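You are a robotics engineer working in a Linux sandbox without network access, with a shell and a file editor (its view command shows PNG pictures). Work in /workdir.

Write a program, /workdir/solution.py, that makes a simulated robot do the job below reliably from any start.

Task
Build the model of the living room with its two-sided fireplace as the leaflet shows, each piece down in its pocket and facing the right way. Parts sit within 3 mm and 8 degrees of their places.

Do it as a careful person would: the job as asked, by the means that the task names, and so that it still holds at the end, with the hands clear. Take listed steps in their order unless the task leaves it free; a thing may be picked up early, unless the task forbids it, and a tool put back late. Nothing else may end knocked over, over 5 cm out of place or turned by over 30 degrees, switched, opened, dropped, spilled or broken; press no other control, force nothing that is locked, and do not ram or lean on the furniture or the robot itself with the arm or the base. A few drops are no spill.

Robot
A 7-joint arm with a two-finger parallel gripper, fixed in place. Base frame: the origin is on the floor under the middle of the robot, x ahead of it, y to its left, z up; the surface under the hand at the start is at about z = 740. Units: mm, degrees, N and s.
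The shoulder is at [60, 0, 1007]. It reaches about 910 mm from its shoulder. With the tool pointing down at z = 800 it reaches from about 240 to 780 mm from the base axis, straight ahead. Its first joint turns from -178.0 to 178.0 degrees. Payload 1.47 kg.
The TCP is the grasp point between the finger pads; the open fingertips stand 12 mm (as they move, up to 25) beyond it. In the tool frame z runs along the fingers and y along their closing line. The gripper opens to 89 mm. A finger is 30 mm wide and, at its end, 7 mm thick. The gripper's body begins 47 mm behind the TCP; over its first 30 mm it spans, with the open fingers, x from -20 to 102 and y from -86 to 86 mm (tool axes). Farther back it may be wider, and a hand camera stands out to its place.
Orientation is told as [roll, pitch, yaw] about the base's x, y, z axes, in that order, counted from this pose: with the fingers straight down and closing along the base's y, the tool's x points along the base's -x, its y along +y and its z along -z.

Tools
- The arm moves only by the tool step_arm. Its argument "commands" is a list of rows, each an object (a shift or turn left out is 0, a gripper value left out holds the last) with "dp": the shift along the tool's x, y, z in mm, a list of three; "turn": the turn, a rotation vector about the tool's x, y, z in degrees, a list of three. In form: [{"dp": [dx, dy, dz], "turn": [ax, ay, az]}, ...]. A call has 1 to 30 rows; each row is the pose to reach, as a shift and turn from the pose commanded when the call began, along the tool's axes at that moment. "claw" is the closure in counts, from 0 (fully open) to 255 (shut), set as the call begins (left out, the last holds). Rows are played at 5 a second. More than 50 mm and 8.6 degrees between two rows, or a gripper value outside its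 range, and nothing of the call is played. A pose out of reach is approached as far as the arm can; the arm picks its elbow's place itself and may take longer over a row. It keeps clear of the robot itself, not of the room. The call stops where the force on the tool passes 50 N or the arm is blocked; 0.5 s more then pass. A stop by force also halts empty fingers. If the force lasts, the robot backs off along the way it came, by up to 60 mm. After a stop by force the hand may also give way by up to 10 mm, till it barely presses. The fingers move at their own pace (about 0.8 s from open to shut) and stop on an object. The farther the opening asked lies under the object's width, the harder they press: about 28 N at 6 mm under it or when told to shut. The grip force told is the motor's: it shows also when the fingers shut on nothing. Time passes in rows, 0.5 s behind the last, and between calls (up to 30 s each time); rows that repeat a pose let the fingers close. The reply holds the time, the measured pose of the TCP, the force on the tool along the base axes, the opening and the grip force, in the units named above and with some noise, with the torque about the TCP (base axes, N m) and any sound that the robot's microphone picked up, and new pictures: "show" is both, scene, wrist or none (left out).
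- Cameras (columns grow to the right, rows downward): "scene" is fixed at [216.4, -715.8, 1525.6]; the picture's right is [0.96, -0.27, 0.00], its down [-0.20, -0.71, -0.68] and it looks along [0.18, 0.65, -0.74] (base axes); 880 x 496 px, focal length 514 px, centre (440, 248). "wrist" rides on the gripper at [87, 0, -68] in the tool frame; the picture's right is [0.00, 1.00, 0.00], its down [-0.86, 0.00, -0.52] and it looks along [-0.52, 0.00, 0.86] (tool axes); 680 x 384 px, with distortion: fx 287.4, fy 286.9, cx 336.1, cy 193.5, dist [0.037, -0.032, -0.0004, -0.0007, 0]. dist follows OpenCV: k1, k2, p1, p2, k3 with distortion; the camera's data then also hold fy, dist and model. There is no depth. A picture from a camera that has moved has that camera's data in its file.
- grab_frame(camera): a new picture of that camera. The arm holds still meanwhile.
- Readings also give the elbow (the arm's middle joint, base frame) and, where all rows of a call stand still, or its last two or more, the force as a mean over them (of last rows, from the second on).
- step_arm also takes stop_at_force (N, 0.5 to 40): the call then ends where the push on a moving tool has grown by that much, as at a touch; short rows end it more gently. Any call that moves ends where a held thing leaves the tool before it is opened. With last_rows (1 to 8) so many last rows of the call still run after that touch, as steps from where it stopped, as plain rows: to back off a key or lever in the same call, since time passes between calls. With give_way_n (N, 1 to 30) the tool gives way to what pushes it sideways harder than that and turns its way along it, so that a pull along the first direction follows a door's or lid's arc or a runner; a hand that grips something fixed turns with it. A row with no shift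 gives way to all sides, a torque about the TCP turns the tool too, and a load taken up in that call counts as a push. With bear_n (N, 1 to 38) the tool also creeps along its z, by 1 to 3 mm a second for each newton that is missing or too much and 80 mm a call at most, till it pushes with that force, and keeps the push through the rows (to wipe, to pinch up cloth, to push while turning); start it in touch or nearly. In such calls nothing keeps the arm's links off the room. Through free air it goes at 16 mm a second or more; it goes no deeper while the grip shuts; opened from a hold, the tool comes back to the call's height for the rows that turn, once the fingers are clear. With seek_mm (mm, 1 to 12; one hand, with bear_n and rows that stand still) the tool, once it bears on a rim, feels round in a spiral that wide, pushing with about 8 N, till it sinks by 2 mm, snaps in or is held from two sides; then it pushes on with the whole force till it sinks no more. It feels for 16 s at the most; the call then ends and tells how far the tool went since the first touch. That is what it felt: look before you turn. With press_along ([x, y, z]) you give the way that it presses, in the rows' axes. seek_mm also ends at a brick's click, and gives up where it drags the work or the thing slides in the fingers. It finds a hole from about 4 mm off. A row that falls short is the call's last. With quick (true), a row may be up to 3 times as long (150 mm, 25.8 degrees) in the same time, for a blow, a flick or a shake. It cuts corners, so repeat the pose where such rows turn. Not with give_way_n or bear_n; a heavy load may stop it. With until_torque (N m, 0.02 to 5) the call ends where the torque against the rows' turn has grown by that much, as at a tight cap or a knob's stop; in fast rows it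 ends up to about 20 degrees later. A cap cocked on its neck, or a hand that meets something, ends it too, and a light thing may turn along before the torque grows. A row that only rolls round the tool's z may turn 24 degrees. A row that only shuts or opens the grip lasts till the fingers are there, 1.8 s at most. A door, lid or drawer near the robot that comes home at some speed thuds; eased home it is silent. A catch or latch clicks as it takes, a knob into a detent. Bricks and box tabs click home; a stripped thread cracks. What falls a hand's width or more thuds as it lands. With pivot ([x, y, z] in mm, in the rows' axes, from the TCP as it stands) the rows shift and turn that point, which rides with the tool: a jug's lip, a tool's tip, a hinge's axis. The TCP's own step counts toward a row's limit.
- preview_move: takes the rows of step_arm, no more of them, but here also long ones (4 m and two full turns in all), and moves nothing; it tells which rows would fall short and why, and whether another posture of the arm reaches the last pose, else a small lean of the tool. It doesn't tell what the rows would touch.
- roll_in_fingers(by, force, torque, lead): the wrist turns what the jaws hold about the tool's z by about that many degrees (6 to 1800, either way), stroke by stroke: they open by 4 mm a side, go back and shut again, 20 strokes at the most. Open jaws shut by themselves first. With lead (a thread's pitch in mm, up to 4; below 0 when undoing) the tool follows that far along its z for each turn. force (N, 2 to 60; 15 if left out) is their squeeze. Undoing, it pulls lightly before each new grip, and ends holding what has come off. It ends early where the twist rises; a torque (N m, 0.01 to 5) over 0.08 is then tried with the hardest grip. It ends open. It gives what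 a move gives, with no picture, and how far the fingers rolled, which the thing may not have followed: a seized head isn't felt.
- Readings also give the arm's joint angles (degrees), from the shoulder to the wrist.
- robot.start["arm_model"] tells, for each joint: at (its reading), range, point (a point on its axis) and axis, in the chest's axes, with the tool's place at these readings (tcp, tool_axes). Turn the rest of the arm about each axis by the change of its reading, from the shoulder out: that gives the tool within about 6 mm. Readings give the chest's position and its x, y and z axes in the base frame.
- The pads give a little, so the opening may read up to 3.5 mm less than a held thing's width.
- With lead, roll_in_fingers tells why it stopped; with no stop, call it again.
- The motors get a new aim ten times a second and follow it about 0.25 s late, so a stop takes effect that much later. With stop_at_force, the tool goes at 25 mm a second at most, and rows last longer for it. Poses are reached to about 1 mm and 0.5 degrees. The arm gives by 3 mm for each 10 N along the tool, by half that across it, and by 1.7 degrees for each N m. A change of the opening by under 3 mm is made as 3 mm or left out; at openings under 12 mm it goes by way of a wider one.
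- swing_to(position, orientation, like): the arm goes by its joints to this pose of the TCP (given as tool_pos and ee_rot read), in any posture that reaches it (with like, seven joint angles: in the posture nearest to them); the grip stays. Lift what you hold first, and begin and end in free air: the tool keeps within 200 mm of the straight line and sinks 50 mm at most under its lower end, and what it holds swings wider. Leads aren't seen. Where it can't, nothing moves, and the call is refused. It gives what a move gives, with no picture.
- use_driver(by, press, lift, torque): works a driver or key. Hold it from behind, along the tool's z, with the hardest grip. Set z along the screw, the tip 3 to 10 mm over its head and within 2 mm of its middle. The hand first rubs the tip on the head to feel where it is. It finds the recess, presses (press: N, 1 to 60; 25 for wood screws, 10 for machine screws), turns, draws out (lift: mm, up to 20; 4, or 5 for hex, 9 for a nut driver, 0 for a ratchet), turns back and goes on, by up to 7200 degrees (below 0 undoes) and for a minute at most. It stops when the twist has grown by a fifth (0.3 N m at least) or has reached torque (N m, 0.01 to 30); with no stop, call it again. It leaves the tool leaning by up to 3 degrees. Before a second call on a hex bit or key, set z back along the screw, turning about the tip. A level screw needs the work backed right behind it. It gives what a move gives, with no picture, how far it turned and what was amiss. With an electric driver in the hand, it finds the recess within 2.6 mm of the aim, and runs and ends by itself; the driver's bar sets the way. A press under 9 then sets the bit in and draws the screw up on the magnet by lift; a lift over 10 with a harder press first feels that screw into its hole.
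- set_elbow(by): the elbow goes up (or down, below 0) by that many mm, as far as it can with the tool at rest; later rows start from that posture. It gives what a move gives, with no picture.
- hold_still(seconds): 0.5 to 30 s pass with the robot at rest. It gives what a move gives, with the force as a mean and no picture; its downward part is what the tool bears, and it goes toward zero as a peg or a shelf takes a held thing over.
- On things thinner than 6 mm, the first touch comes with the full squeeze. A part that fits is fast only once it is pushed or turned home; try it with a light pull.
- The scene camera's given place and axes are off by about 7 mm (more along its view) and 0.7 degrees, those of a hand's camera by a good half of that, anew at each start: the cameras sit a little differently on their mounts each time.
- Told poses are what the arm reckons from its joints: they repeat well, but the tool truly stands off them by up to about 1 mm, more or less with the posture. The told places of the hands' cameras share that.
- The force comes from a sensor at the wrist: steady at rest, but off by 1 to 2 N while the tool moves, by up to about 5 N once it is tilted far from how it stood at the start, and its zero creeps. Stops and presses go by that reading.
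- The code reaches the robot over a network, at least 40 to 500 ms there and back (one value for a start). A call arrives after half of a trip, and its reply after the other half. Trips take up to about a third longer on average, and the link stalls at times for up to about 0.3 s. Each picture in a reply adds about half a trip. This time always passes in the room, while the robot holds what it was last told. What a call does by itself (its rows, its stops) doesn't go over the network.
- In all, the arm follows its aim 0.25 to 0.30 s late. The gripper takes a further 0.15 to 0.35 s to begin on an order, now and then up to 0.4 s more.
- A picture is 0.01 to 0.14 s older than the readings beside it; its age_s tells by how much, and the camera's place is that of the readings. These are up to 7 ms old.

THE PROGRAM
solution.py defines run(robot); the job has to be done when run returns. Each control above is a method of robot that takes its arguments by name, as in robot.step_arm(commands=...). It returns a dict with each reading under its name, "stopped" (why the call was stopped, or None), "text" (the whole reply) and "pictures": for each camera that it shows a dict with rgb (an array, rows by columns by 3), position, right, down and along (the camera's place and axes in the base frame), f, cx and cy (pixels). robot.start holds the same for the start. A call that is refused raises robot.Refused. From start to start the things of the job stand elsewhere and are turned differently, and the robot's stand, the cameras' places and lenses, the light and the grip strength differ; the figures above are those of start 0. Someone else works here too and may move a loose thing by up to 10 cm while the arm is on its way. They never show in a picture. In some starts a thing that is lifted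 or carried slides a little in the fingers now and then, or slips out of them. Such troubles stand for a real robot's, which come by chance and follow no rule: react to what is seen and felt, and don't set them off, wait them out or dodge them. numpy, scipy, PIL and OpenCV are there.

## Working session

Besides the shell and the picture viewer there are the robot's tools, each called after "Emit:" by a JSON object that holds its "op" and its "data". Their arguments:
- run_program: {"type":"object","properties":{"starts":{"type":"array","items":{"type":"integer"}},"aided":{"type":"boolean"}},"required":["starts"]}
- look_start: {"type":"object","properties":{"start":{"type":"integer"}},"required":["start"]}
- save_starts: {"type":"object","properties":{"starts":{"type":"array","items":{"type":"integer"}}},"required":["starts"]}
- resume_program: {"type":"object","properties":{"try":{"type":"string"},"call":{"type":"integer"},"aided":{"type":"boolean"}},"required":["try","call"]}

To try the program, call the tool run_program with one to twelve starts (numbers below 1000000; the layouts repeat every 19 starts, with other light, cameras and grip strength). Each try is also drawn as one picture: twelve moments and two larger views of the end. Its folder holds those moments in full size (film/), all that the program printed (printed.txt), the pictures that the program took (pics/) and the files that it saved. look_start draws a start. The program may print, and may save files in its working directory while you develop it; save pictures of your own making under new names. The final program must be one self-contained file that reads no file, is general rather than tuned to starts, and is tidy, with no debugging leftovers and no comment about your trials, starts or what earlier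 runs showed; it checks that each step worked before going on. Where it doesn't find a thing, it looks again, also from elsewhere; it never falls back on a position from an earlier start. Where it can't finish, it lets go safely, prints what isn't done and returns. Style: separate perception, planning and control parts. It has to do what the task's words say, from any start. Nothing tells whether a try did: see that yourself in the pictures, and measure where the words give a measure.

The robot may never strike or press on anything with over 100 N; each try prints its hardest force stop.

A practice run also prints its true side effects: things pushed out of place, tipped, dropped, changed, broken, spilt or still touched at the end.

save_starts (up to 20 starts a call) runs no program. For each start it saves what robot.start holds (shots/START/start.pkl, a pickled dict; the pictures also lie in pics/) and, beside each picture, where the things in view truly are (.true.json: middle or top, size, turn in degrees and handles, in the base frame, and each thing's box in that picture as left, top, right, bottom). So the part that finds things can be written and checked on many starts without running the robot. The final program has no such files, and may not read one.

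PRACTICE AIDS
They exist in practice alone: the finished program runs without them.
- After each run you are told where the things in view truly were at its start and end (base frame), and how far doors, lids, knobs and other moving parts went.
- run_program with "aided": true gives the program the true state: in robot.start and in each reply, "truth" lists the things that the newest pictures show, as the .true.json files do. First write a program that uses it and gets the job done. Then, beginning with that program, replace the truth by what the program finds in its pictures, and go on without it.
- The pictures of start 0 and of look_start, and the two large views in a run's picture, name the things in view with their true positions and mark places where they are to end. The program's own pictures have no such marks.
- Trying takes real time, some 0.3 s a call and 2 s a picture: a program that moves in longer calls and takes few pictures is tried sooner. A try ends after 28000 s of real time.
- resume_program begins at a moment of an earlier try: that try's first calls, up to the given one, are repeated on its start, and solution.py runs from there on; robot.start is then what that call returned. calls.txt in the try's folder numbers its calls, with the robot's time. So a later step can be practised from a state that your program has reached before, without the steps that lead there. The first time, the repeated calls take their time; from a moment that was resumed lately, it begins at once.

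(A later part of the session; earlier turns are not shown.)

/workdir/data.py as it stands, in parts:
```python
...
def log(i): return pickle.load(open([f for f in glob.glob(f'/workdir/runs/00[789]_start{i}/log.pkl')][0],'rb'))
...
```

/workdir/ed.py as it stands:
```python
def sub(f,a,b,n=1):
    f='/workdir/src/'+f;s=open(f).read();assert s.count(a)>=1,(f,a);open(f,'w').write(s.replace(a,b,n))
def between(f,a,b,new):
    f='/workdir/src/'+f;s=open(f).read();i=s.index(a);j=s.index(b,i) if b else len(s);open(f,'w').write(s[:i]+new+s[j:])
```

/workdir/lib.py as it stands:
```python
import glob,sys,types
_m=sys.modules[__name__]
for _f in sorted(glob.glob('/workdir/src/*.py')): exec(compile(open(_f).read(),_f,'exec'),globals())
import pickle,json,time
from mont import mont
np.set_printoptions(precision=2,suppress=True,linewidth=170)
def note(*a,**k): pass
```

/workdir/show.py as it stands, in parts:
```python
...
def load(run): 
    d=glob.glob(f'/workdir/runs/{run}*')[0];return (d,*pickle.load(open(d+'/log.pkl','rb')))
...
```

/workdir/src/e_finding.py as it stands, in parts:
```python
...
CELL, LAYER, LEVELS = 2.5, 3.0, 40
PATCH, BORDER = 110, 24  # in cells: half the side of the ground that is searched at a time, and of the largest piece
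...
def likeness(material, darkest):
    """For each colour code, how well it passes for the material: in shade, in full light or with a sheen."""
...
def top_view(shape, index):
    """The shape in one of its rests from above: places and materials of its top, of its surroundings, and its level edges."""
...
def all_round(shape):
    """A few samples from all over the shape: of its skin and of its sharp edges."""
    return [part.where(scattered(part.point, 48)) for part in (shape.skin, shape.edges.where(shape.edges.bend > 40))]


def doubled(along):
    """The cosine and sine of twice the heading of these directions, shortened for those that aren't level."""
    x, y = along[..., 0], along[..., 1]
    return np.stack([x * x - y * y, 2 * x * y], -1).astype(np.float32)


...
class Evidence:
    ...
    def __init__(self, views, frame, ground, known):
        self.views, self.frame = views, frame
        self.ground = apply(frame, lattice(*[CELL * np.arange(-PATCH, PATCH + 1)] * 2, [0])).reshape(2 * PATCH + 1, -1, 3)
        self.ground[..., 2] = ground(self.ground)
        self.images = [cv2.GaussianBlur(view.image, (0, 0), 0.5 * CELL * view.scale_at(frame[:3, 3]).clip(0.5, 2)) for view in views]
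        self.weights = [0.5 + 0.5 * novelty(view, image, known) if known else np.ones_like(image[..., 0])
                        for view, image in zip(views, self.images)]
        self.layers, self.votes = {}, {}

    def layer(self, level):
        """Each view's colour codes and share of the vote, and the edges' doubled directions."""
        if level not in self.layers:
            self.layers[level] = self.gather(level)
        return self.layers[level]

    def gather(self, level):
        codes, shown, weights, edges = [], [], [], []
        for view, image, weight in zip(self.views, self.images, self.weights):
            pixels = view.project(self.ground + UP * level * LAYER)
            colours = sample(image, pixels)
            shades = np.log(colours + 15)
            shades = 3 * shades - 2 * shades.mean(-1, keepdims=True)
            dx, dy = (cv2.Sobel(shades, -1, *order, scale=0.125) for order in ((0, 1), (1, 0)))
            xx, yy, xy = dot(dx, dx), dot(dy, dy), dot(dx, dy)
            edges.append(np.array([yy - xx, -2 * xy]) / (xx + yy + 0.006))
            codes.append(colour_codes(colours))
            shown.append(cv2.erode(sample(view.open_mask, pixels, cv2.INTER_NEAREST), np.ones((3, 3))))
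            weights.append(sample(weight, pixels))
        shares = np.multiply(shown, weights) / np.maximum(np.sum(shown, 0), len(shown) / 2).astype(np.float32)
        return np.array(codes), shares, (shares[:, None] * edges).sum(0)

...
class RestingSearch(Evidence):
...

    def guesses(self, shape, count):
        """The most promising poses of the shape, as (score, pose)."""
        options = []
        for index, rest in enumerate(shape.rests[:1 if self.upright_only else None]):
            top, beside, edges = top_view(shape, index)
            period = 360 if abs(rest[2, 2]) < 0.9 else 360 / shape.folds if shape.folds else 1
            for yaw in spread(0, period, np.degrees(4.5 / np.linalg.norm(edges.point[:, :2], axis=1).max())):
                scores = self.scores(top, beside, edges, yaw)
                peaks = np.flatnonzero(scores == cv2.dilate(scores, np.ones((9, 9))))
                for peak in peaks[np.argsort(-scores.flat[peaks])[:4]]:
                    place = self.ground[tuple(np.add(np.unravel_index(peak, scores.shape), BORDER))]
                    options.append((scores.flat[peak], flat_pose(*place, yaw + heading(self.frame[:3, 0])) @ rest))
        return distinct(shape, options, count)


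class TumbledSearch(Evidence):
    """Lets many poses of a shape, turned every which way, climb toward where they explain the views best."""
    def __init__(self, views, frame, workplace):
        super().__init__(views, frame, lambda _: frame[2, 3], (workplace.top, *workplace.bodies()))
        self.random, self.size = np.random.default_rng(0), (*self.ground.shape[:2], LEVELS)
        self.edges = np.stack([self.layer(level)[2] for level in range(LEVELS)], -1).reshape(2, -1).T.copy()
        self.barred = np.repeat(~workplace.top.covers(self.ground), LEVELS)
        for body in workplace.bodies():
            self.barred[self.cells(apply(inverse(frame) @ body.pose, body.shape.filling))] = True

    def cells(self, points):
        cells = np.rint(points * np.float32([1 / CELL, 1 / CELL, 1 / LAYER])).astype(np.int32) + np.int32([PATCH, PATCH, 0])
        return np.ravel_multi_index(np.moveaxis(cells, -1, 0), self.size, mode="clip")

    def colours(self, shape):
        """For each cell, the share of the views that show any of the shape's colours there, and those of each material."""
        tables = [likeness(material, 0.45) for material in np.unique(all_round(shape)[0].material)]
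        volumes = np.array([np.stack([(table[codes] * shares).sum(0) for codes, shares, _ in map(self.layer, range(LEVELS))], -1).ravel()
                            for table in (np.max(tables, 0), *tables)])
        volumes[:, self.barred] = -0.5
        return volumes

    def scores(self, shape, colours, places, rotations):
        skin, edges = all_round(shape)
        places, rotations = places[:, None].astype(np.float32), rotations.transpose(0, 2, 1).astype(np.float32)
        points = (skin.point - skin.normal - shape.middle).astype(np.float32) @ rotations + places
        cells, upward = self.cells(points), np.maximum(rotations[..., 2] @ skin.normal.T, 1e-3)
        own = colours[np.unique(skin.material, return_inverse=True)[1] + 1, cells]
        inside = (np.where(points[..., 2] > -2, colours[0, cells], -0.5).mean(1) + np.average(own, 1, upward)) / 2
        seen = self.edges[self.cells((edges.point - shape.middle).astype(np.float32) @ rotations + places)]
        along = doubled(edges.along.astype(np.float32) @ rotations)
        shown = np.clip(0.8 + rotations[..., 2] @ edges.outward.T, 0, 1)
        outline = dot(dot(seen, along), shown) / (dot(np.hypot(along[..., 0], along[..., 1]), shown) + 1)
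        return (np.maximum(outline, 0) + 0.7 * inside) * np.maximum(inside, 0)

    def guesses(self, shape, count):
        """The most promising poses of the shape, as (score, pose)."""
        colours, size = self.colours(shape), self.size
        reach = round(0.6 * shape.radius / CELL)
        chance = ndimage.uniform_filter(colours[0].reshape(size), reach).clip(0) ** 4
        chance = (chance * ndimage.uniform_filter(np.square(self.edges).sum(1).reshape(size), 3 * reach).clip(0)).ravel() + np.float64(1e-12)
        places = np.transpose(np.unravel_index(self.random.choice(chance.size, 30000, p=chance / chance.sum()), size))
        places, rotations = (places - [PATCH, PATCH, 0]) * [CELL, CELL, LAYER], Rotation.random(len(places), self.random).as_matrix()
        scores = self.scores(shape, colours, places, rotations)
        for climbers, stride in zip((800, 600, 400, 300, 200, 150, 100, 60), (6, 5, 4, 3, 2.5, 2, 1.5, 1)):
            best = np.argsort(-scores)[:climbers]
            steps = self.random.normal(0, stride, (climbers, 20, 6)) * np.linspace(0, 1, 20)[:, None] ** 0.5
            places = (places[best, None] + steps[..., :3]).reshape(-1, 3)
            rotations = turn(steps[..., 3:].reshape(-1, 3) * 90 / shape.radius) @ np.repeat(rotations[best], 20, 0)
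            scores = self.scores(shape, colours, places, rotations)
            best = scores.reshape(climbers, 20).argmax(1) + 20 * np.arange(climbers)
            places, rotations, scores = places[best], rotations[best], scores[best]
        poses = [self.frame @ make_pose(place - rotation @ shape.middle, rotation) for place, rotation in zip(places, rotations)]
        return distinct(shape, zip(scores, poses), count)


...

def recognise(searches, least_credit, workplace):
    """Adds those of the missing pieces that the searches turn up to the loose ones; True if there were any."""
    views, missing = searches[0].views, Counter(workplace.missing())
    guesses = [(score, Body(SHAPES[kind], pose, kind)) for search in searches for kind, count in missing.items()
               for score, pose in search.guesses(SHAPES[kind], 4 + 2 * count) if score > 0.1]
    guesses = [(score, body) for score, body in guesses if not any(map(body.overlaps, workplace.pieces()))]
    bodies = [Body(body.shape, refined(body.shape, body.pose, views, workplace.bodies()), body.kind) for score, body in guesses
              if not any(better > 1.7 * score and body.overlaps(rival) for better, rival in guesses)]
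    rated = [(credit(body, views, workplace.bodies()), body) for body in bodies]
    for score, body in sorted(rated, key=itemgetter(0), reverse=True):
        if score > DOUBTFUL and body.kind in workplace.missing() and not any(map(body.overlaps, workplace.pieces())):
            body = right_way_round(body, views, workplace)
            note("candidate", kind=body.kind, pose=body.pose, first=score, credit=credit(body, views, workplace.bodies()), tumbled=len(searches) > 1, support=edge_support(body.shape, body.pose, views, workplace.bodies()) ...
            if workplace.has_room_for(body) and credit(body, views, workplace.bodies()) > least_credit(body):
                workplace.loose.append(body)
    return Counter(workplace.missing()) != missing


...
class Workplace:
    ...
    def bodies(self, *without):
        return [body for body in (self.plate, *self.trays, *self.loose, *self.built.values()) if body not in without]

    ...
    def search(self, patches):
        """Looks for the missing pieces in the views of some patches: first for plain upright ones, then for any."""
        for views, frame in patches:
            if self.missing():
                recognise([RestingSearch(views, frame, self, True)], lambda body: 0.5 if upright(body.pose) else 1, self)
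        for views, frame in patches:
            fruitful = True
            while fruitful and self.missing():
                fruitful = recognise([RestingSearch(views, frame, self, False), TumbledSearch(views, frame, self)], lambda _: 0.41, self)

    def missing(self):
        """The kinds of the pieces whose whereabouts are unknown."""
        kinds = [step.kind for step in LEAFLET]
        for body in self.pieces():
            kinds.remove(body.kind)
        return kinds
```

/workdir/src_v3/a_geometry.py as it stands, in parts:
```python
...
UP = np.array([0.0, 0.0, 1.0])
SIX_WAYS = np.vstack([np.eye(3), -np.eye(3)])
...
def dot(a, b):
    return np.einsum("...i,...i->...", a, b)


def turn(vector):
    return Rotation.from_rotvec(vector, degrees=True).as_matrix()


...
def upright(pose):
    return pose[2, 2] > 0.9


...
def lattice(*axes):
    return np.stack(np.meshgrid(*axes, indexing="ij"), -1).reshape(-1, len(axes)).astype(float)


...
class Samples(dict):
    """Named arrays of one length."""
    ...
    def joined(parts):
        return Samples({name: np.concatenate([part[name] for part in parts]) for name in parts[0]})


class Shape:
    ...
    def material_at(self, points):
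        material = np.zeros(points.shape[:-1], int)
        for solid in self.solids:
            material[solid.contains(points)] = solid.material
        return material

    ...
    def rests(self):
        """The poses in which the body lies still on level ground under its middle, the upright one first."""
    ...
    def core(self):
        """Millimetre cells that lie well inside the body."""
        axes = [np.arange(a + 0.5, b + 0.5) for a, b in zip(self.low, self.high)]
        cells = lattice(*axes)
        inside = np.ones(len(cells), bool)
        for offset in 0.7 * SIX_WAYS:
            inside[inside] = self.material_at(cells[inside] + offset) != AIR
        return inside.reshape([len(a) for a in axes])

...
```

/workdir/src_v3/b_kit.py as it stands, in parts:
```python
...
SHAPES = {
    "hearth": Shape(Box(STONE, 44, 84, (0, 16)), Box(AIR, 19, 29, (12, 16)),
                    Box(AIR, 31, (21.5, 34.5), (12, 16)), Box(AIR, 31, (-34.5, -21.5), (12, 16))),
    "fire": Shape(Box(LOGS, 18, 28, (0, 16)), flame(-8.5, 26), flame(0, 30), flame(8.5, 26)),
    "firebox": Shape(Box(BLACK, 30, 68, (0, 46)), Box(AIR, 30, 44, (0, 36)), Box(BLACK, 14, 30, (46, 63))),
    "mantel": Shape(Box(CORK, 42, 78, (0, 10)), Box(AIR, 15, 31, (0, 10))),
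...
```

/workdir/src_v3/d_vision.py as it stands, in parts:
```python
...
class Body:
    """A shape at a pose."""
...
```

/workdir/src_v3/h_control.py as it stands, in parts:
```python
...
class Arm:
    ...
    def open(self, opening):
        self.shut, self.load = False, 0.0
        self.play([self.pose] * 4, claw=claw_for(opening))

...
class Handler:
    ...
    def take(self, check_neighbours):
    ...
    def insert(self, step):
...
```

View /workdir/v/a.png

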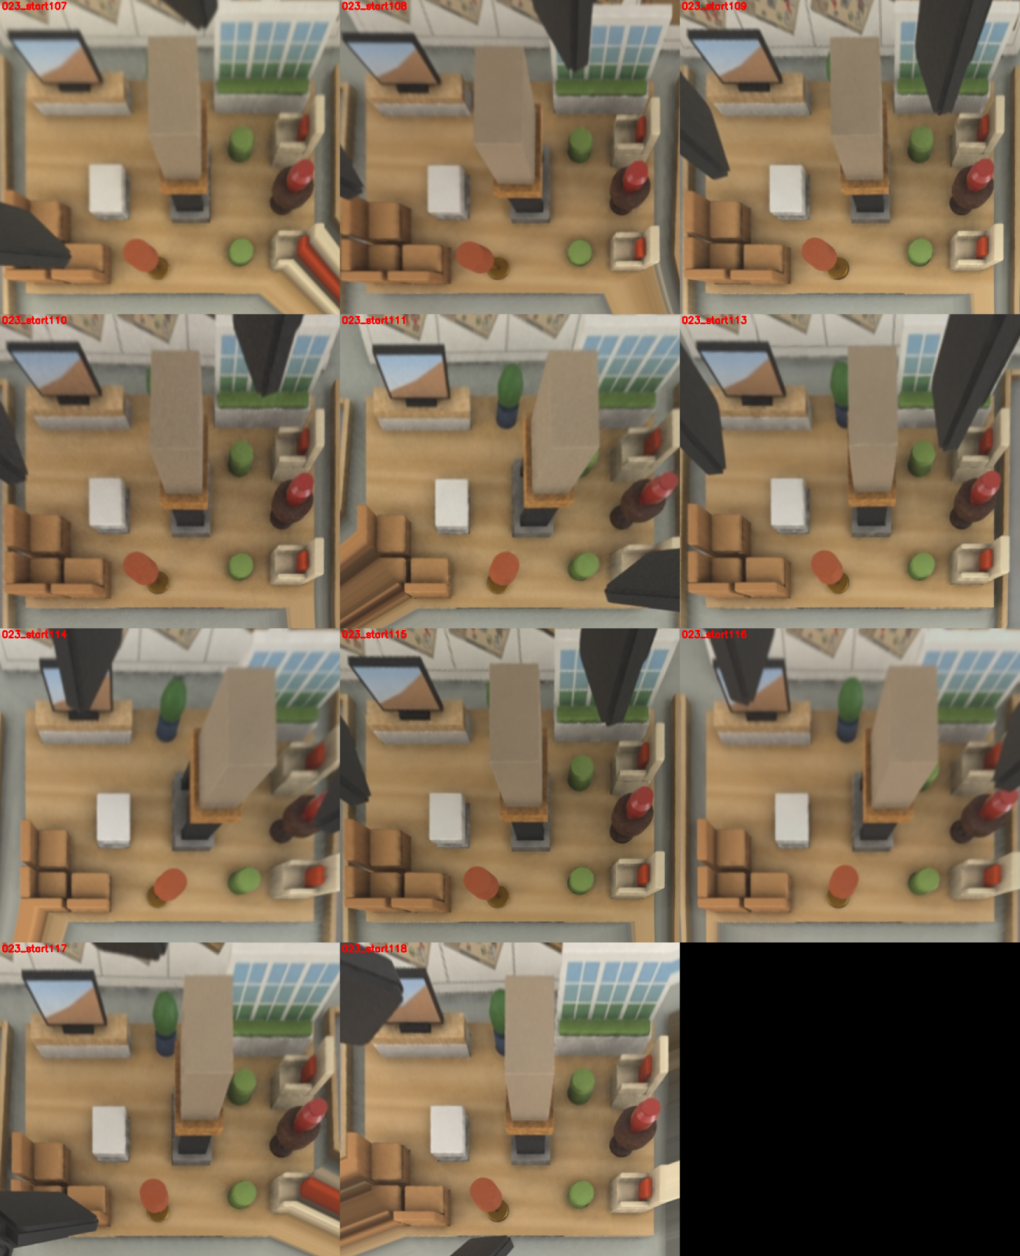

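```bash
cd /workdir && cat src/d_vision.py
```

```text
# ======================================================================================
# Perception: pictures, edge fitting, the plate and the camera's mount
# ======================================================================================


@dataclass(eq=False)
class Body:
    """A shape at a pose."""

    shape: Shape
    pose: np.ndarray
    kind: str = ""

    @property
    def middle(self):
        return apply(self.pose, self.shape.middle)

    @property
    def points(self):
        return apply(self.pose, np.vstack([self.shape.skin.point, self.shape.edges.point]))

    def covers(self, points):
        """Which of the points lie over or under the body's bounding box."""
        return np.all(np.abs(apply(inverse(self.pose), points) - self.shape.middle)[..., :2] < self.shape.high[:2], -1)

    def overlaps(self, other):
        if np.linalg.norm(self.middle - other.middle) > self.shape.radius + other.shape.radius:
            return False
        return np.mean(other.shape.material_at(apply(inverse(other.pose) @ self.pose, self.shape.pith)) != AIR) > 0.04

    def stands_over(self, other):
        return bool(other.covers(self.points).any())

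    def hides(self, points, eye):
        local = inverse(self.pose)
        return self.shape.hides(apply(local, points), apply(local, eye))


def told_camera(picture):
    left, _, right = np.linalg.svd(np.c_[picture["right"], picture["down"], picture["along"]])
    return make_pose(picture["position"], left @ right)


def sample(image, pixels, interpolation=cv2.INTER_LINEAR):
    """The image's values at an array of pixel places."""
    flat = np.asarray(pixels, np.float32).reshape(-1, 2)
    padded = np.resize(flat, (len(flat) // 512 + 1, 512, 2))
    values = cv2.remap(image, padded, None, interpolation, borderMode=cv2.BORDER_REPLICATE)
    return values.reshape(-1, *image.shape[2:])[:len(flat)].reshape(*pixels.shape[:-1], *image.shape[2:])


class View:
    """A picture with its camera; for the hand's camera also the hand as it stood."""

    def __init__(self, reading, camera="wrist", mount=np.eye(4), gain=1.0):
        picture = reading["pictures"][camera]
        self.image = cv2.GaussianBlur((picture["rgb"] * gain).astype(np.float32), (0, 0), 0.6)
        self.size = np.array(self.image.shape[1::-1])
        self.focal = np.array([picture["f"], picture.get("fy", picture["f"])])
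        self.centre = np.array([picture["cx"], picture["cy"]])
        self.distortion = picture.get("dist", np.zeros(5))
        self.told = told_camera(picture)
        self.pose = self.told @ mount
        self.tool = tool_pose(reading)
        self.fingers = finger_blocks(reading["gripper_width"]) if camera == "wrist" else None

    @property
    def eye(self):
        return self.pose[:3, 3]

    def project(self, points):
        """Pixel places; points behind or far beside the camera land outside the picture."""
        local = (points - self.eye) @ self.pose[:3, :3]
        depth = np.maximum(local[..., 2], 1e-3)
        x, y = np.clip(local[..., 0] / depth, -1.6, 1.6), np.clip(local[..., 1] / depth, -1.1, 1.1)
        k1, k2, p1, p2, k3 = self.distortion
        square = x * x + y * y
        scale = 1 + square * (k1 + square * (k2 + square * k3))
        return self.centre + self.focal * np.stack([x * scale + 2 * p1 * x * y + p2 * (square + 2 * x * x),
                                                    y * scale + 2 * p2 * x * y + p1 * (square + 2 * y * y)], -1)

    def scale_at(self, points):
        """Pixels to the millimetre."""
        return self.focal[0] / np.maximum((points - self.eye) @ self.pose[:3, 2], 1)

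    def frames(self, pixels, border=3):
        return np.all((pixels > border) & (pixels < self.size - 1 - border), -1)

    @cached_property
    def open_mask(self):
        """1 where the picture shows the room, 0 at the fingers and the border."""
        mask = np.zeros(self.image.shape[:2], np.uint8)
        mask[2:-2, 2:-2] = 1
        for block in [] if self.fingers is None else self.fingers[:6]:
            corners = self.project(apply(self.tool, lattice(*(block + [[-1.5], [1.5]]).T)))
            cv2.fillConvexPoly(mask, cv2.convexHull(corners.round().astype(np.int32)), 0)
        return mask

    def behind_fingers(self, points):
        local = inverse(self.tool)
        points, eye = apply(local, points)[:, None], apply(local, self.eye)
        rays = eye - points + 1e-9
        a, b = (self.fingers[:, 0] - 1.2 - points) / rays, (self.fingers[:, 1] + 1.2 - points) / rays
        return (np.maximum(np.minimum(a, b).max(-1), 0) < np.minimum(np.maximum(a, b).min(-1), 1)).any(1)

    def shows(self, points, others=()):
        """Which points are in the picture and hidden neither by the fingers nor by the other bodies."""
        pixels = self.project(points)
        shown = self.frames(pixels)
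        doubtful = shown & (sample(self.open_mask, pixels, cv2.INTER_NEAREST) == 0)
        if doubtful.any() and self.fingers is not None:
            shown[doubtful] = ~self.behind_fingers(points[doubtful])
        if shown.any():
            middle = points[shown].mean(0)
            ray, extent = unit(self.eye - middle), np.linalg.norm(points[shown] - middle, axis=1).max()
            for body in others:
                if np.linalg.norm(np.cross(body.middle - middle, ray)) < extent + body.shape.radius:
                    shown[shown] = ~body.hides(points[shown], self.eye)
        return shown


def visible_contours(view, shape, pose, others):
    """The shape's contours that the view shows, each weighted by how sharply it can be placed."""
    contours = shape.contours(apply(inverse(pose), view.eye))
    contours = contours.where(view.shows(apply(pose, contours.point + 0.3 * contours.outward), others))
    points = apply(pose, contours.point)
    across = unit(np.cross(contours.along @ pose[:3, :3].T, points - view.eye))
    face_widths = np.abs(dot(contours.spans @ pose[:3, :3].T, across[:, None])) * view.scale_at(points)[:, None]
    crowding = np.clip(np.where(contours.facing, face_widths, np.inf).min(1) / 4.5, 0.3, 1) ** 2
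    two_coloured = contours.materials[:, 0] != contours.materials[:, 1]
    weight = np.select([contours.rim, two_coloured, contours.bend > 0], [1.0, 0.5, 0.4], 0.1)
    shadowed = points[:, 2] < apply(pose, shape.edges.point)[:, 2].min() + 1
    foreshortening = np.linalg.norm(np.cross(contours.along @ pose[:3, :3].T, unit(points - view.eye)), axis=1)
    contours["weight"] = weight * crowding * np.where(shadowed, 0.3, 1) * foreshortening
    return contours


def find_edges(view, contours, pose, reach):
    """For each contour point the nearby edge in the picture, as a plane that the point should lie in."""
    points, along = apply(pose, contours.point), contours.along @ pose[:3, :3].T
    pixels = view.project(points)
    tangent = unit(view.project(points + 0.5 * along) - pixels)
    normal = tangent[:, ::-1] * [-1, 1]
    places = np.arange(-reach - 1, reach + 1.1, 0.5)
    line = pixels[:, None] + places[:, None] * normal[:, None]
    profile = sum(sample(view.image, line + side * tangent[:, None], cv2.INTER_CUBIC) for side in (-1.2, 0, 1.2)) / 3
    change = profile[:, 2:] - profile[:, :-2]
    slope = np.sqrt((change ** 2).mean(-1) + 3 * change.var(-1))
    before, here, after, places = slope[:, :-2], slope[:, 1:-1], slope[:, 2:], places[2:-2]
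    merit = ((here >= before) & (here > after)) * here * np.exp(-0.5 * (places / (0.6 * reach)) ** 2)
    best = np.arange(len(points)), merit.argmax(1)
    offset = places[best[1]] + 0.25 * np.clip((before - after)[best] / ((before - 2 * here + after)[best] - 1e-6), -2, 2)
    strength = np.clip((here[best] - 1.5) / 7, 0, 1) * (merit[best] > 0)
    gradient = np.stack([dot(view.project(points + 0.5 * axis) - pixels, normal) * 2 for axis in np.eye(3)], 1)
    return Samples(point=contours.point, gradient=gradient, level=dot(gradient, points) + offset, offset=offset,
                   strength=strength, expected=contours.weight, weight=contours.weight * strength)


def twist_rows(points, gradient, frame):
    """How the edge offsets change with a shift along and a turn about the frame's axes."""
    axes = frame[:3, :3]
    return np.c_[gradient @ axes, np.radians(np.cross(points - frame[:3, 3], gradient) @ axes)]


def moved_in(frame, twist, pose):
    return frame @ make_pose(twist[:3], turn(twist[3:])) @ inverse(frame) @ pose


def robust_weights(errors, scale):
    return 1 / (1 + (errors / scale) ** 2) ** 2


def fit_pose(shape, pose, views, others, freedom, reaches, frame=None):
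    """The pose near the given one at which the shape's contours lie on the pictures' edges.

    freedom tells how far the pose may be off: along and about the axes of the frame, which by
    default is level and lies in the shape's middle.
    """
    frame = make_pose(apply(pose, shape.middle)) if frame is None else frame
    prior, start, twist, contours = np.diag(1 / np.square(freedom, dtype=float)), pose, np.zeros(6), None
    for count, reach in enumerate(reaches):
        if count % 2 == 0:
            contours = [(view, visible_contours(view, shape, pose, others)) for view in views]
        found = [find_edges(view, seen, pose, reach) for view, seen in contours if seen.count]
        if not found:
            break
        edges = Samples.joined(found)
        rows, step = twist_rows(apply(pose, edges.point), edges.gradient, shifted(frame, frame[:3, :3] @ twist[:3])), np.zeros(6)
        for scale in reach * np.array([1.5, 0.8, 0.5, 0.35]):
            weighted = rows.T * edges.weight * robust_weights(edges.offset - rows @ step, scale)
            step = np.linalg.solve(weighted @ rows + prior, weighted @ edges.offset - prior @ twist)
        twist += step
        pose = moved_in(frame, twist, start)
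    return pose


def edge_support(shape, pose, views, others):
    """The share of the shape's contours that lie on edges, and how much contour there is to see."""
    found, expected = 0.0, 1e-6
    for view in views:
        contours = visible_contours(view, shape, pose, others)
        if contours.count:
            edges = find_edges(view, contours, pose, 2.5)
            found += edges.weight @ np.exp(-0.5 * (edges.offset / 0.9) ** 2)
            expected += edges.expected.sum()
    return found / expected, expected


class Imprint:
    """Stands in for a held piece's shape: its contours just as they showed when the fingers had closed on it."""

    def __init__(self, shape, pose, view, others):
        frame = make_pose(apply(pose, shape.middle), view.tool[:3, :3])
        pose = fit_pose(shape, pose, [view], others, [0.3, 0.8, 0.15, 1.2, 0.3, 1], (5, 4, 3, 2, 2), frame)
        marks = visible_contours(view, shape, pose, others)
        found = find_edges(view, marks, pose, 3)
        marks["point"] = marks.point + found.gradient * (found.offset / dot(found.gradient, found.gradient))[:, None] @ pose[:3, :3]
        self.marks, self.edges, self.middle = marks.where(found.strength > 0.3), shape.edges, shape.middle
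        self.before_camera = inverse(view.pose) @ pose

    def contours(self, _eye):
        return self.marks

    def pose_in(self, view):
        return view.pose @ self.before_camera

    def follow(self, view):
        """Refits the piece, which may have slid along the fingers, and gives the share of its contours that were found."""
        pose = self.pose_in(view)
        frame = make_pose(apply(pose, self.middle), view.tool[:3, :3])
        options = [fit_pose(self, pose, [view], [], [0.1, 0.3, 0.1, 0.2, 0.05, 0.4], (3, 2, 2), frame)]
        options += [fit_pose(self, shifted(pose, slide * frame[:3, 2]), [view], [], [0.1, 0.3, 3, 0.2, 0.1, 0.5], (5, 3, 2, 2), frame)
                    for slide in range(0, 15, 2)]
        supports = np.array([edge_support(self, option, [view], [])[0] for option in options])
        best = supports.argmax() if supports.max() > supports[0] + 0.08 else 0
        note("held", kept=supports[0], slid=supports[1:].max(), by=twist_between(inverse(frame) @ pose, inverse(frame) @ options[1 + supports[1:].argmax()]), moved=twist_between(inverse(frame) @ pose, inverse(frame) @ options[best]))  # DEBUG
        self.before_camera = inverse(view.pose) @ options[best]
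        return supports[best]


def search_plate(views, centre, extent, yaws, cell):
    """The plate's pose within the extent round the centre, by its pattern of light wood and dark pockets."""
    half = round(240 / cell)
    axis = cell * np.arange(-round(extent / cell) - half, round(extent / cell) + half + 1)
    ground = lattice(axis, axis, [0]) + centre
    wood, votes = np.zeros(len(ground)), np.zeros(len(ground))
    for view in views:
        pixels = view.project(ground)
        shown = sample(view.open_mask, pixels, cv2.INTER_NEAREST)
        red, _, blue = sample(view.image, pixels).T
        wood += shown * np.clip(((red - blue) / (red + 60) - 0.2) * 12, -1, 1)
        votes += shown
    wood = (wood / np.maximum(votes, 1)).reshape(len(axis), -1).astype(np.float32)
    patch = lattice(*[cell * np.arange(-half, half + 1)] * 2, [-1])
    outside = (np.abs(patch[:, :2]) - PLATE_SIZE[:2] / 2).max(1)
    top = PLATE.material_at(patch) == WOOD
    pockets, surround = ~top & (outside < 0), (outside > 0) & (outside < 20)
    pattern = (top / top.sum() - 0.7 * pockets / pockets.sum() - 0.3 * surround / surround.sum()) / 2
    pattern = pattern.reshape(2 * half + 1, -1).astype(np.float32)
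    found = []
    for yaw in yaws:
        turned = cv2.warpAffine(pattern, cv2.getRotationMatrix2D((half, half), float(yaw), 1), pattern.shape)
        _, score, _, (column, row) = cv2.minMaxLoc(cv2.matchTemplate(wood, turned, cv2.TM_CCORR))
        found.append((score, centre[0] + axis[row + half], centre[1] + axis[column + half], yaw))
    score, x, y, yaw = max(found)
    return flat_pose(x, y, centre[2], yaw), score


def white_balance(views, plate):
    """The gains that give the bare plate its usual colour."""
    skin = PLATE.skin
    points = apply(plate, skin.point[(skin.normal[:, 2] > 0.9) & (skin.material == WOOD)][::7])
    return PAINTS[WOOD][0] / np.median([np.median(sample(v.image, v.project(points[v.shows(points)])), 0) for v in views], 0)


def calibrate(views, plate):
    """The camera's true place on its mount and the plate's pose, from views of the bare plate."""
    measured = []
    for view in views:
        near = heading(plate[:3, 0]) + np.arange(-6, 6.1, 1.5)
        pose, _ = search_plate([view], plate[:3, 3], 50, near, 2.5)
        pose = fit_pose(PLATE, pose, [view], [], [20, 20, 20, 2, 2, 3], (12, 9, 6, 4, 3, 2))
        if edge_support(PLATE, pose, [view], [])[0] > 0.45:
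            edges = find_edges(view, visible_contours(view, PLATE, pose, []), pose, 2)
            edges.update(level=edges.level - edges.gradient @ view.eye, gradient=edges.gradient @ view.pose[:3, :3])
            measured.append((view, edges))
    if len(measured) < 4:
        return None
    mount, prior = np.eye(4), np.diag(np.r_[np.full(6, 1e-3), 1e-4, 1e-4, 1e-3, 1, 1, 1e-3])
    for scale in (30, 10, 4, 2, 1, 1, 0.7, 0.7):
        rows, errors = [], []
        for view, edges in measured:
            camera, points = view.told @ mount, apply(plate, edges.point)
            gradient = edges.gradient @ camera[:3, :3].T
            rows.append(np.c_[-twist_rows(points, gradient, camera), twist_rows(points, gradient, make_pose(plate[:3, 3]))])
            errors.append(edges.level - dot(gradient, points - camera[:3, 3]))
        rows, errors = np.vstack(rows), np.concatenate(errors)
        weighted = rows.T * np.concatenate([edges.weight for _, edges in measured]) * robust_weights(errors, scale)
        step = np.linalg.solve(weighted @ rows + prior, weighted @ errors)
        mount, plate = mount @ nudged(np.eye(4), step[:6]), nudged(plate, step[6:])
    return mount, plate
```

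```bash
cd /workdir && export OMP_NUM_THREADS=1 OPENBLAS_NUM_THREADS=1 && python3 - <<'E'
from ed import *
between('a_geometry.py','''        axes = [np.arange(a + 0.5, b + 0.5) for a, b in zip(self.low, self.high)]
''','''    @cached_property
    def filling''','''        xs, ys, zs = (np.arange(a + 0.5, b + 0.5) for a, b in zip(self.low, self.high))
        slabs = [np.all(self.material_at(lattice(xs, ys, [z])[:, None] + 0.7 * SIX_WAYS) != AIR, 1) for z in zs]
        return np.stack(slabs, -1).reshape(len(xs), len(ys), -1)

''')
sub('e_finding.py','''        self.layers, self.votes = {}, {}

    def layer(self, level):
        """Each view's colour codes and share of the vote, and the edges' doubled directions."""
        if level not in self.layers:
            self.layers[level] = self.gather(level)
        return self.layers[level]

    def gather(self, level):
''','''
    def layer(self, level, tables):
        """For each table of likenesses the share of the views that show such a colour, and the edges' doubled directions."""
''')
between('e_finding.py','''        return np.array(codes), shares,''','''    def guesses(self, shape, count):''','''        return [(table.take(codes) * shares).sum(0) for table in tables], (shares[:, None] * edges).sum(0)


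def levels_of(part):
    return np.rint(part.point[:, 2] / LAYER).astype(int)


class RestingSearch(Evidence):
    """Tries a shape at every place and turn on the ground: upright, or in all its rests."""

    def __init__(self, views, frame, workplace, upright_only=False):
        super().__init__(views, frame, workplace.ground, () if upright_only else (workplace.top, *workplace.bodies()))
        self.tops = {shape: [top_view(shape, index) for index in range(1 if upright_only else len(shape.rests))]
                     for shape in map(SHAPES.get, workplace.missing())}
        tops, besides, edges = zip(*itertools.chain(*self.tops.values()))
        coloured, self.votes, self.edges = Samples.joined(tops + besides), {}, {}
        for level in {*levels_of(coloured), *levels_of(Samples.joined(edges))}:
            materials = set(coloured.material[levels_of(coloured) == level])
            votes, self.edges[level] = self.layer(level, [likeness(material, 0.6) for material in materials])
            self.votes[level] = dict(zip(materials, votes))

    def scores(self, top, beside, edges, yaw):
        size, rotation = 2 * (PATCH - BORDER) + 1, turn(UP * yaw)

        def windows(part):
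            corners = np.clip(np.rint(part.point @ rotation[:2].T / CELL).astype(int) + BORDER, 0, 2 * BORDER)
            return [(level, np.s_[..., i:i + size, j:j + size]) for (i, j), level in zip(corners, levels_of(part))]

        inside, outside = (sum(self.votes[level][material][window] for material, (level, window)
                               in zip(part.material, windows(part))) / max(part.count, 1) for part in (top, beside))
        outline = sum(np.tensordot(parts, self.edges[level][window], 1)
                      for parts, (level, window) in zip(doubled(edges.along @ rotation.T), windows(edges))) / edges.count
        return (np.maximum(outline, 0) + 0.5 * np.maximum(inside - outside, 0)) * (0.25 + inside)

''')
sub('e_finding.py','''        for index, rest in enumerate(shape.rests[:1 if self.upright_only else None]):
            top, beside, edges = top_view(shape, index)
''','''        for rest, (top, beside, edges) in zip(shape.rests, self.tops[shape]):
''')
sub('e_finding.py','''        self.edges = np.stack([self.layer(level)[2] for level in range(LEVELS)], -1).reshape(2, -1).T.copy()
''','')
between('e_finding.py','''    def colours(self, shape):''','''        skin, edges = all_round(shape)''','''    def volumes(self, shape):
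        """For each cell: the share of the views that show any of the shape's colours and each of them, and the edges."""
        tables = [likeness(material, 0.45) for material in np.unique(all_round(shape)[0].material)]
        tables.insert(0, np.max(tables, 0))
        colours, lines = np.empty((len(tables), *self.size), np.float32), np.empty((*self.size, 2), np.float32)
        for level in range(LEVELS):
            colours[..., level], np.moveaxis(lines, -1, 0)[..., level] = self.layer(level, tables)
        colours = colours.reshape(len(tables), -1)
        colours[:, self.barred] = -0.5
        return colours, lines.reshape(-1, 2)

    def scores(self, shape, volumes, places, rotations):
        batches = np.array_split(np.arange(len(places)), len(places) // 2000 + 1)
        return np.concatenate([self.batch_scores(shape, *volumes, places[rows], rotations[rows]) for rows in batches])

    def batch_scores(self, shape, colours, lines, places, rotations):
''')
sub('e_finding.py','seen = self.edges[self.cells(','seen = lines[self.cells(')
sub('e_finding.py','''        colours, size = self.colours(shape), self.size
        reach = round(0.6 * shape.radius / CELL)
''','''        colours, lines = volumes = self.volumes(shape)
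        reach, size = round(0.6 * shape.radius / CELL), self.size
''')
sub('e_finding.py','np.square(self.edges).sum(1).reshape(size)','dot(lines, lines).reshape(size)')
sub('e_finding.py','self.scores(shape, colours, places, rotations)','self.scores(shape, volumes, places, rotations)',2)
between('e_finding.py','def recognise(','''    guesses = [(score, body) for score, body in guesses if not''','''def suspects(search, workplace):
    """The search's best guesses at the missing pieces, as (score, body)."""
    return [(score, Body(SHAPES[kind], pose, kind)) for kind, count in Counter(workplace.missing()).items()
            for score, pose in search.guesses(SHAPES[kind], 4 + 2 * count) if score > 0.1]


def recognise(guesses, views, least_credit, workplace):
    """Adds those of the guesses that the views bear out to the loose pieces; True if there were any."""
    missing = workplace.missing()
''')
sub('e_finding.py','tumbled=len(searches) > 1','tumbled=least_credit(body) == 0.41')
sub('e_finding.py','return Counter(workplace.missing()) != missing','return workplace.missing() != missing')
between('e_finding.py','''                recognise([RestingSearch(views, frame, self, True)]''','''    def missing(self)''','''                guesses = suspects(RestingSearch(views, frame, self, upright_only=True), self)
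                recognise(guesses, views, lambda body: 0.5 if upright(body.pose) else 1, self)
        for views, frame in patches:
            fruitful = True
            while fruitful and self.missing():
                guesses = suspects(RestingSearch(views, frame, self), self) + suspects(TumbledSearch(views, frame, self), self)
                fruitful = recognise(guesses, views, lambda _: 0.41, self)

''')
E
python3 mem.py 16 & python3 mem.py 17 > o1/m17; wait; cat o1/m17; cat scat.py
```

```text
import 80 peak 80 cpu 0.3 [0, 0]
log 98 peak 98 cpu 0.3 [0, 0]
plate 104 peak 127 cpu 0.4 [0, 0]
cal 141 peak 166 cpu 4.0 [0, 0]
trays 158 peak 169 cpu 4.9 [0, 0]
search [] 237 peak 246 cpu 32.0 [0, 0]
hearth 238 peak 238 cpu 32.4 [0, 0]
window 238 peak 238 cpu 38.7 [0, 0]
end 238 peak 238 cpu 39.4 [0, 0]
import 80 peak 80 cpu 0.3 [0, 0]
log 98 peak 98 cpu 0.3 [0, 0]
plate 104 peak 127 cpu 0.4 [0, 0]
cal 141 peak 166 cpu 4.0 [0, 0]
trays 158 peak 169 cpu 4.8 [0, 0]
search [] 268 peak 347 cpu 40.1 [0, 0]
hearth 268 peak 268 cpu 40.4 [0, 0]
vase 283 peak 283 cpu 52.2 [0, 0]
window 283 peak 283 cpu 52.6 [0, 0]
end 283 peak 283 cpu 53.3 [0, 0]
from show import *
from data import NAMES,crop
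def scatter(r):
    S=pickle.load(open(f'/workdir/runs/{r}/scatter.pkl','rb'));s=S[0]
    W=Workplace(s['table'],Body(PLATE,s['plate'],'plate'),[Body(TRAY,q,'tray') for q in s['trays']],[Body(SHAPES[k],q,k) for k,q in s['loose']],{LEAFLET[i]:Body(SHAPES[LEAFLET[i].kind],q,LEAFLET[i].kind) for i,q in s['built']})
    seen={s['place']:[View(x,mount=s['mount'],gain=s['gain']) for x in s['readings']] for s in S}
    T=[]
    for x in reversed([x for s in S for x in s['readings']]):
        tr=x['truth']
        for t in (tr if isinstance(tr,list) else sum(tr.values(),[])):
            if t['name'] in NAMES and not any(k==NAMES[t['name']] and np.linalg.norm(c-t['centre'])<40 for k,c,_ in T): T.append((NAMES[t['name']],np.array(t['centre']),t['tilt']))
    return W,seen,T
if __name__=='__main__':
  import lib
  for r in sys.argv[1:]:
    W,seen,T=scatter(r);print('==',r);t=time.time()
    def nt(what,**e):
        if what=='candidate':
            b=Body(SHAPES[e['kind']],e['pose']);d,tl=min([(np.linalg.norm(b.middle-c),tl) for k,c,tl in T if k==e['kind']]+[(999,0)])
            if e['taken'] or d<15 or e['credit']>.3: print(f"  {'T' if e['tumbled'] else 'U'} {'TAKEN' if e['taken'] else '-'} {e['kind']} {e['first']:.2f}>{e['credit']:.2f} s{e['support']:.2f} d{d:.0f} tilt {angle_between(b.pose[:3,2],UP):.0f}/{tl}  {time.time()-t:.0f}s",flush=True)
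    lib.note=nt
    W.search([(V,W.table@flat_pose(*p,0)) for p,V in seen.items()])
    print('missing',[(k,[apply(inverse(W.table),c).round(0).tolist() for kk,c,_ in T if kk==k]) for k in W.missing()])
    pickle.dump([(b.kind,b.pose) for b in W.loose],open(f'/workdir/runs/{r}/found.pkl','wb'))
  import resource;print('MB',resource.getrusage(0).ru_maxrss//1024)
```

```bash
cd /workdir && export OMP_NUM_THREADS=1 OPENBLAS_NUM_THREADS=1 && (python3 scat.py 016_start0 016_start9 > o1/s1 2>&1 & (python3 det.py 3 17; python3 scat.py 016_start5) > o1/s2 2>&1; wait); cat o1/s1 o1/s2 | grep -v "U TAKEN"; python3 - <<'E'
from show import *
A=[];B=[]
for d in sorted(glob.glob('runs/02[23]_*/log.pkl')):
    LOG,CALLS,st=pickle.load(open(d,'rb'));n=0
    for e in LOG:
        if e['what']=='plan': n=0
        if e['what']=='sight': (B if n else A).append((round(float(e['credit']),2),e['kind']));n+=1
print(len(A),sorted(A)[:14]);print(sorted(B)[:14])
E
```

```text
== 016_start0
  U - ottoman 0.39>0.79 s0.85 d1 tilt 88/90  9s
  U - chimney 0.34>0.89 s0.91 d1 tilt 69/69  10s
  U - coffee table 0.30>0.30 s0.43 d18 tilt 21/92  10s
  U - vase 0.42>0.46 s0.62 d999 tilt 88/0  16s
  U - ottoman 0.38>0.71 s0.84 d1 tilt 88/90  18s
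  U - seat 0.37>0.69 s0.77 d0 tilt 90/90  19s
  U - fire 0.24>0.32 s0.47 d4 tilt 52/90  19s
  U - seat 0.23>0.25 s0.33 d10 tilt 0/90  20s
  U - chimney 0.44>0.81 s0.89 d1 tilt 69/69  23s
  U - vase 0.42>0.53 s0.67 d999 tilt 39/0  24s
  U - ottoman 0.37>0.53 s0.75 d1 tilt 89/90  26s
  U - coffee table 0.31>0.34 s0.42 d465 tilt 18/92  26s
  T TAKEN chimney 0.89>0.89 s0.91 d1 tilt 69/69  54s
  T TAKEN ottoman 0.79>0.79 s0.85 d1 tilt 88/90  56s
  T TAKEN armchair 0.74>0.74 s0.87 d1 tilt 148/148  56s
  T TAKEN lamp 0.73>0.73 s0.83 d999 tilt 67/0  57s
  T TAKEN coffee table 0.62>0.62 s0.88 d1 tilt 92/92  57s
  T TAKEN television 0.62>0.62 s0.81 d1 tilt 95/96  58s
  T TAKEN ottoman 0.71>0.71 s0.84 d1 tilt 88/90  87s
  T TAKEN pedestal 0.70>0.63 s0.73 d0 tilt 180/180  87s
  T TAKEN seat 0.70>0.69 s0.77 d0 tilt 90/90  88s
  T TAKEN fire 0.65>0.65 s0.78 d1 tilt 88/90  88s
  T TAKEN vase 0.65>0.65 s0.76 d999 tilt 68/0  91s
  T TAKEN plant 0.58>0.62 s0.76 d999 tilt 86/0  91s
missing []
== 016_start9
  U - ottoman 0.48>0.82 s0.88 d0 tilt 88/90  13s
  U - armchair 0.30>0.30 s0.38 d8 tilt 8/111  14s
  U - coffee table 0.25>0.33 s0.45 d740 tilt 173/180  15s
  U - coffee table 0.25>0.49 s0.60 d738 tilt 1/180  15s
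  U - ottoman 0.35>0.67 s0.84 d1 tilt 88/90  20s
  U - chimney 0.31>0.39 s0.57 d999 tilt 112/0  20s
  T TAKEN television 0.52>0.52 s0.72 d1 tilt 111/111  44s
  T - coffee table 0.24>0.41 s0.49 d838 tilt 179/180  45s
  T - fire 0.35>0.35 s0.49 d999 tilt 166/0  65s
  T TAKEN ottoman 0.81>0.82 s0.88 d0 tilt 89/90  87s
  T TAKEN armchair 0.71>0.71 s0.85 d0 tilt 111/111  88s
  T TAKEN plant 0.63>0.62 s0.78 d999 tilt 91/0  88s
  T TAKEN pedestal 0.58>0.58 s0.66 d1 tilt 81/82  89s
  T - coffee table 0.28>0.50 s0.60 d738 tilt 0/180  100s
  T - fire 0.60>0.60 s0.77 d999 tilt 164/0  110s
  T - fire 0.25>0.31 s0.42 d999 tilt 144/0  111s
missing [('fire', [[-900.0, -260.0, -725.0]]), ('chimney', [[-327.0, -433.0, -724.0]]), ('coffee table', [[175.0, -26.0, -728.0]]), ('vase', [])]
MB 376
3 missing [] 40 s; best rejected (np.float64(0.64), 'vase')
   window U 0.65 0.62 s0.75 tilt 0.0 
   television U 0.62 0.66 s0.76 tilt 5.2 
   firebox U 0.61 0.57 s0.62 tilt 0.0 
   vase T 0.69 0.69 s0.81 tilt 88.2 [-0.2  0.2  1.9  3.3  4.  -0. ]
17 missing [] 30 s; best rejected (np.float64(0.75), 'vase')
   window U 0.69 0.69 s0.84 tilt 0.0 
   firebox U 0.52 0.52 s0.57 tilt 5.4 
   vase T 0.76 0.76 s0.84 tilt 88.0 [-0.1  0.2  1.9  5.  -0.1  0.4]
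MB 385
== 016_start5
  U - chimney 0.27>0.73 s0.87 d1 tilt 90/90  7s
  U - coffee table 0.24>0.33 s0.42 d448 tilt 8/13  7s
  U - seat 0.24>0.24 s0.30 d13 tilt 7/90  8s
  U - ottoman 0.63>0.69 s0.83 d2 tilt 180/180  13s
  U - ottoman 0.40>0.73 s0.84 d1 tilt 88/90  15s
  U - armchair 0.30>0.30 s0.42 d13 tilt 4/90  15s
  U - armchair 0.27>0.26 s0.39 d13 tilt 7/90  16s
  U - ottoman 0.72>0.76 s0.90 d2 tilt 180/180  21s
  U - ottoman 0.39>0.75 s0.88 d0 tilt 90/90  24s
  U - vase 0.32>0.56 s0.70 d999 tilt 79/0  26s
  U - chimney 0.27>0.83 s0.89 d1 tilt 91/90  27s
  U - seat 0.24>0.25 s0.31 d8 tilt 5/90  28s
  T TAKEN chimney 0.73>0.73 s0.87 d1 tilt 90/90  52s
  T TAKEN ottoman 0.69>0.69 s0.90 d1 tilt 90/90  54s
  T TAKEN lamp 0.59>0.58 s0.73 d999 tilt 78/0  54s
  T TAKEN seat 0.51>0.69 s0.77 d1 tilt 90/90  55s
  T TAKEN television 0.44>0.44 s0.63 d1 tilt 46/46  56s
  T TAKEN ottoman 0.71>0.68 s0.83 d2 tilt 180/180  84s
  T TAKEN armchair 0.70>0.69 s0.82 d1 tilt 90/90  85s
  T TAKEN vase 0.61>0.61 s0.74 d999 tilt 78/0  87s
  T TAKEN fire 0.63>0.64 s0.73 d1 tilt 90/90  98s
  T TAKEN pedestal 0.56>0.56 s0.64 d1 tilt 78/79  102s
missing []
MB 372
358 [(0.0, 'fire'), (0.0, 'seat'), (0.0, 'seat'), (0.05, 'hearth'), (0.47, 'armchair'), (0.47, 'firebox'), (0.48, 'firebox'), (0.49, 'armchair'), (0.49, 'firebox'), (0.49, 'firebox'), (0.5, 'armchair'), (0.51, 'armchair'), (0.51, 'firebox'), (0.52, 'armchair')]
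[(0.0, 'fire'), (0.0, 'hearth'), (0.26, 'armchair'), (0.28, 'armchair'), (0.29, 'armchair'), (0.31, 'coffee table'), (0.32, 'armchair'), (0.32, 'armchair'), (0.34, 'armchair'), (0.34, 'armchair'), (0.35, 'armchair'), (0.35, 'corner'), (0.35, 'firebox'), (0.36, 'armchair')]
```

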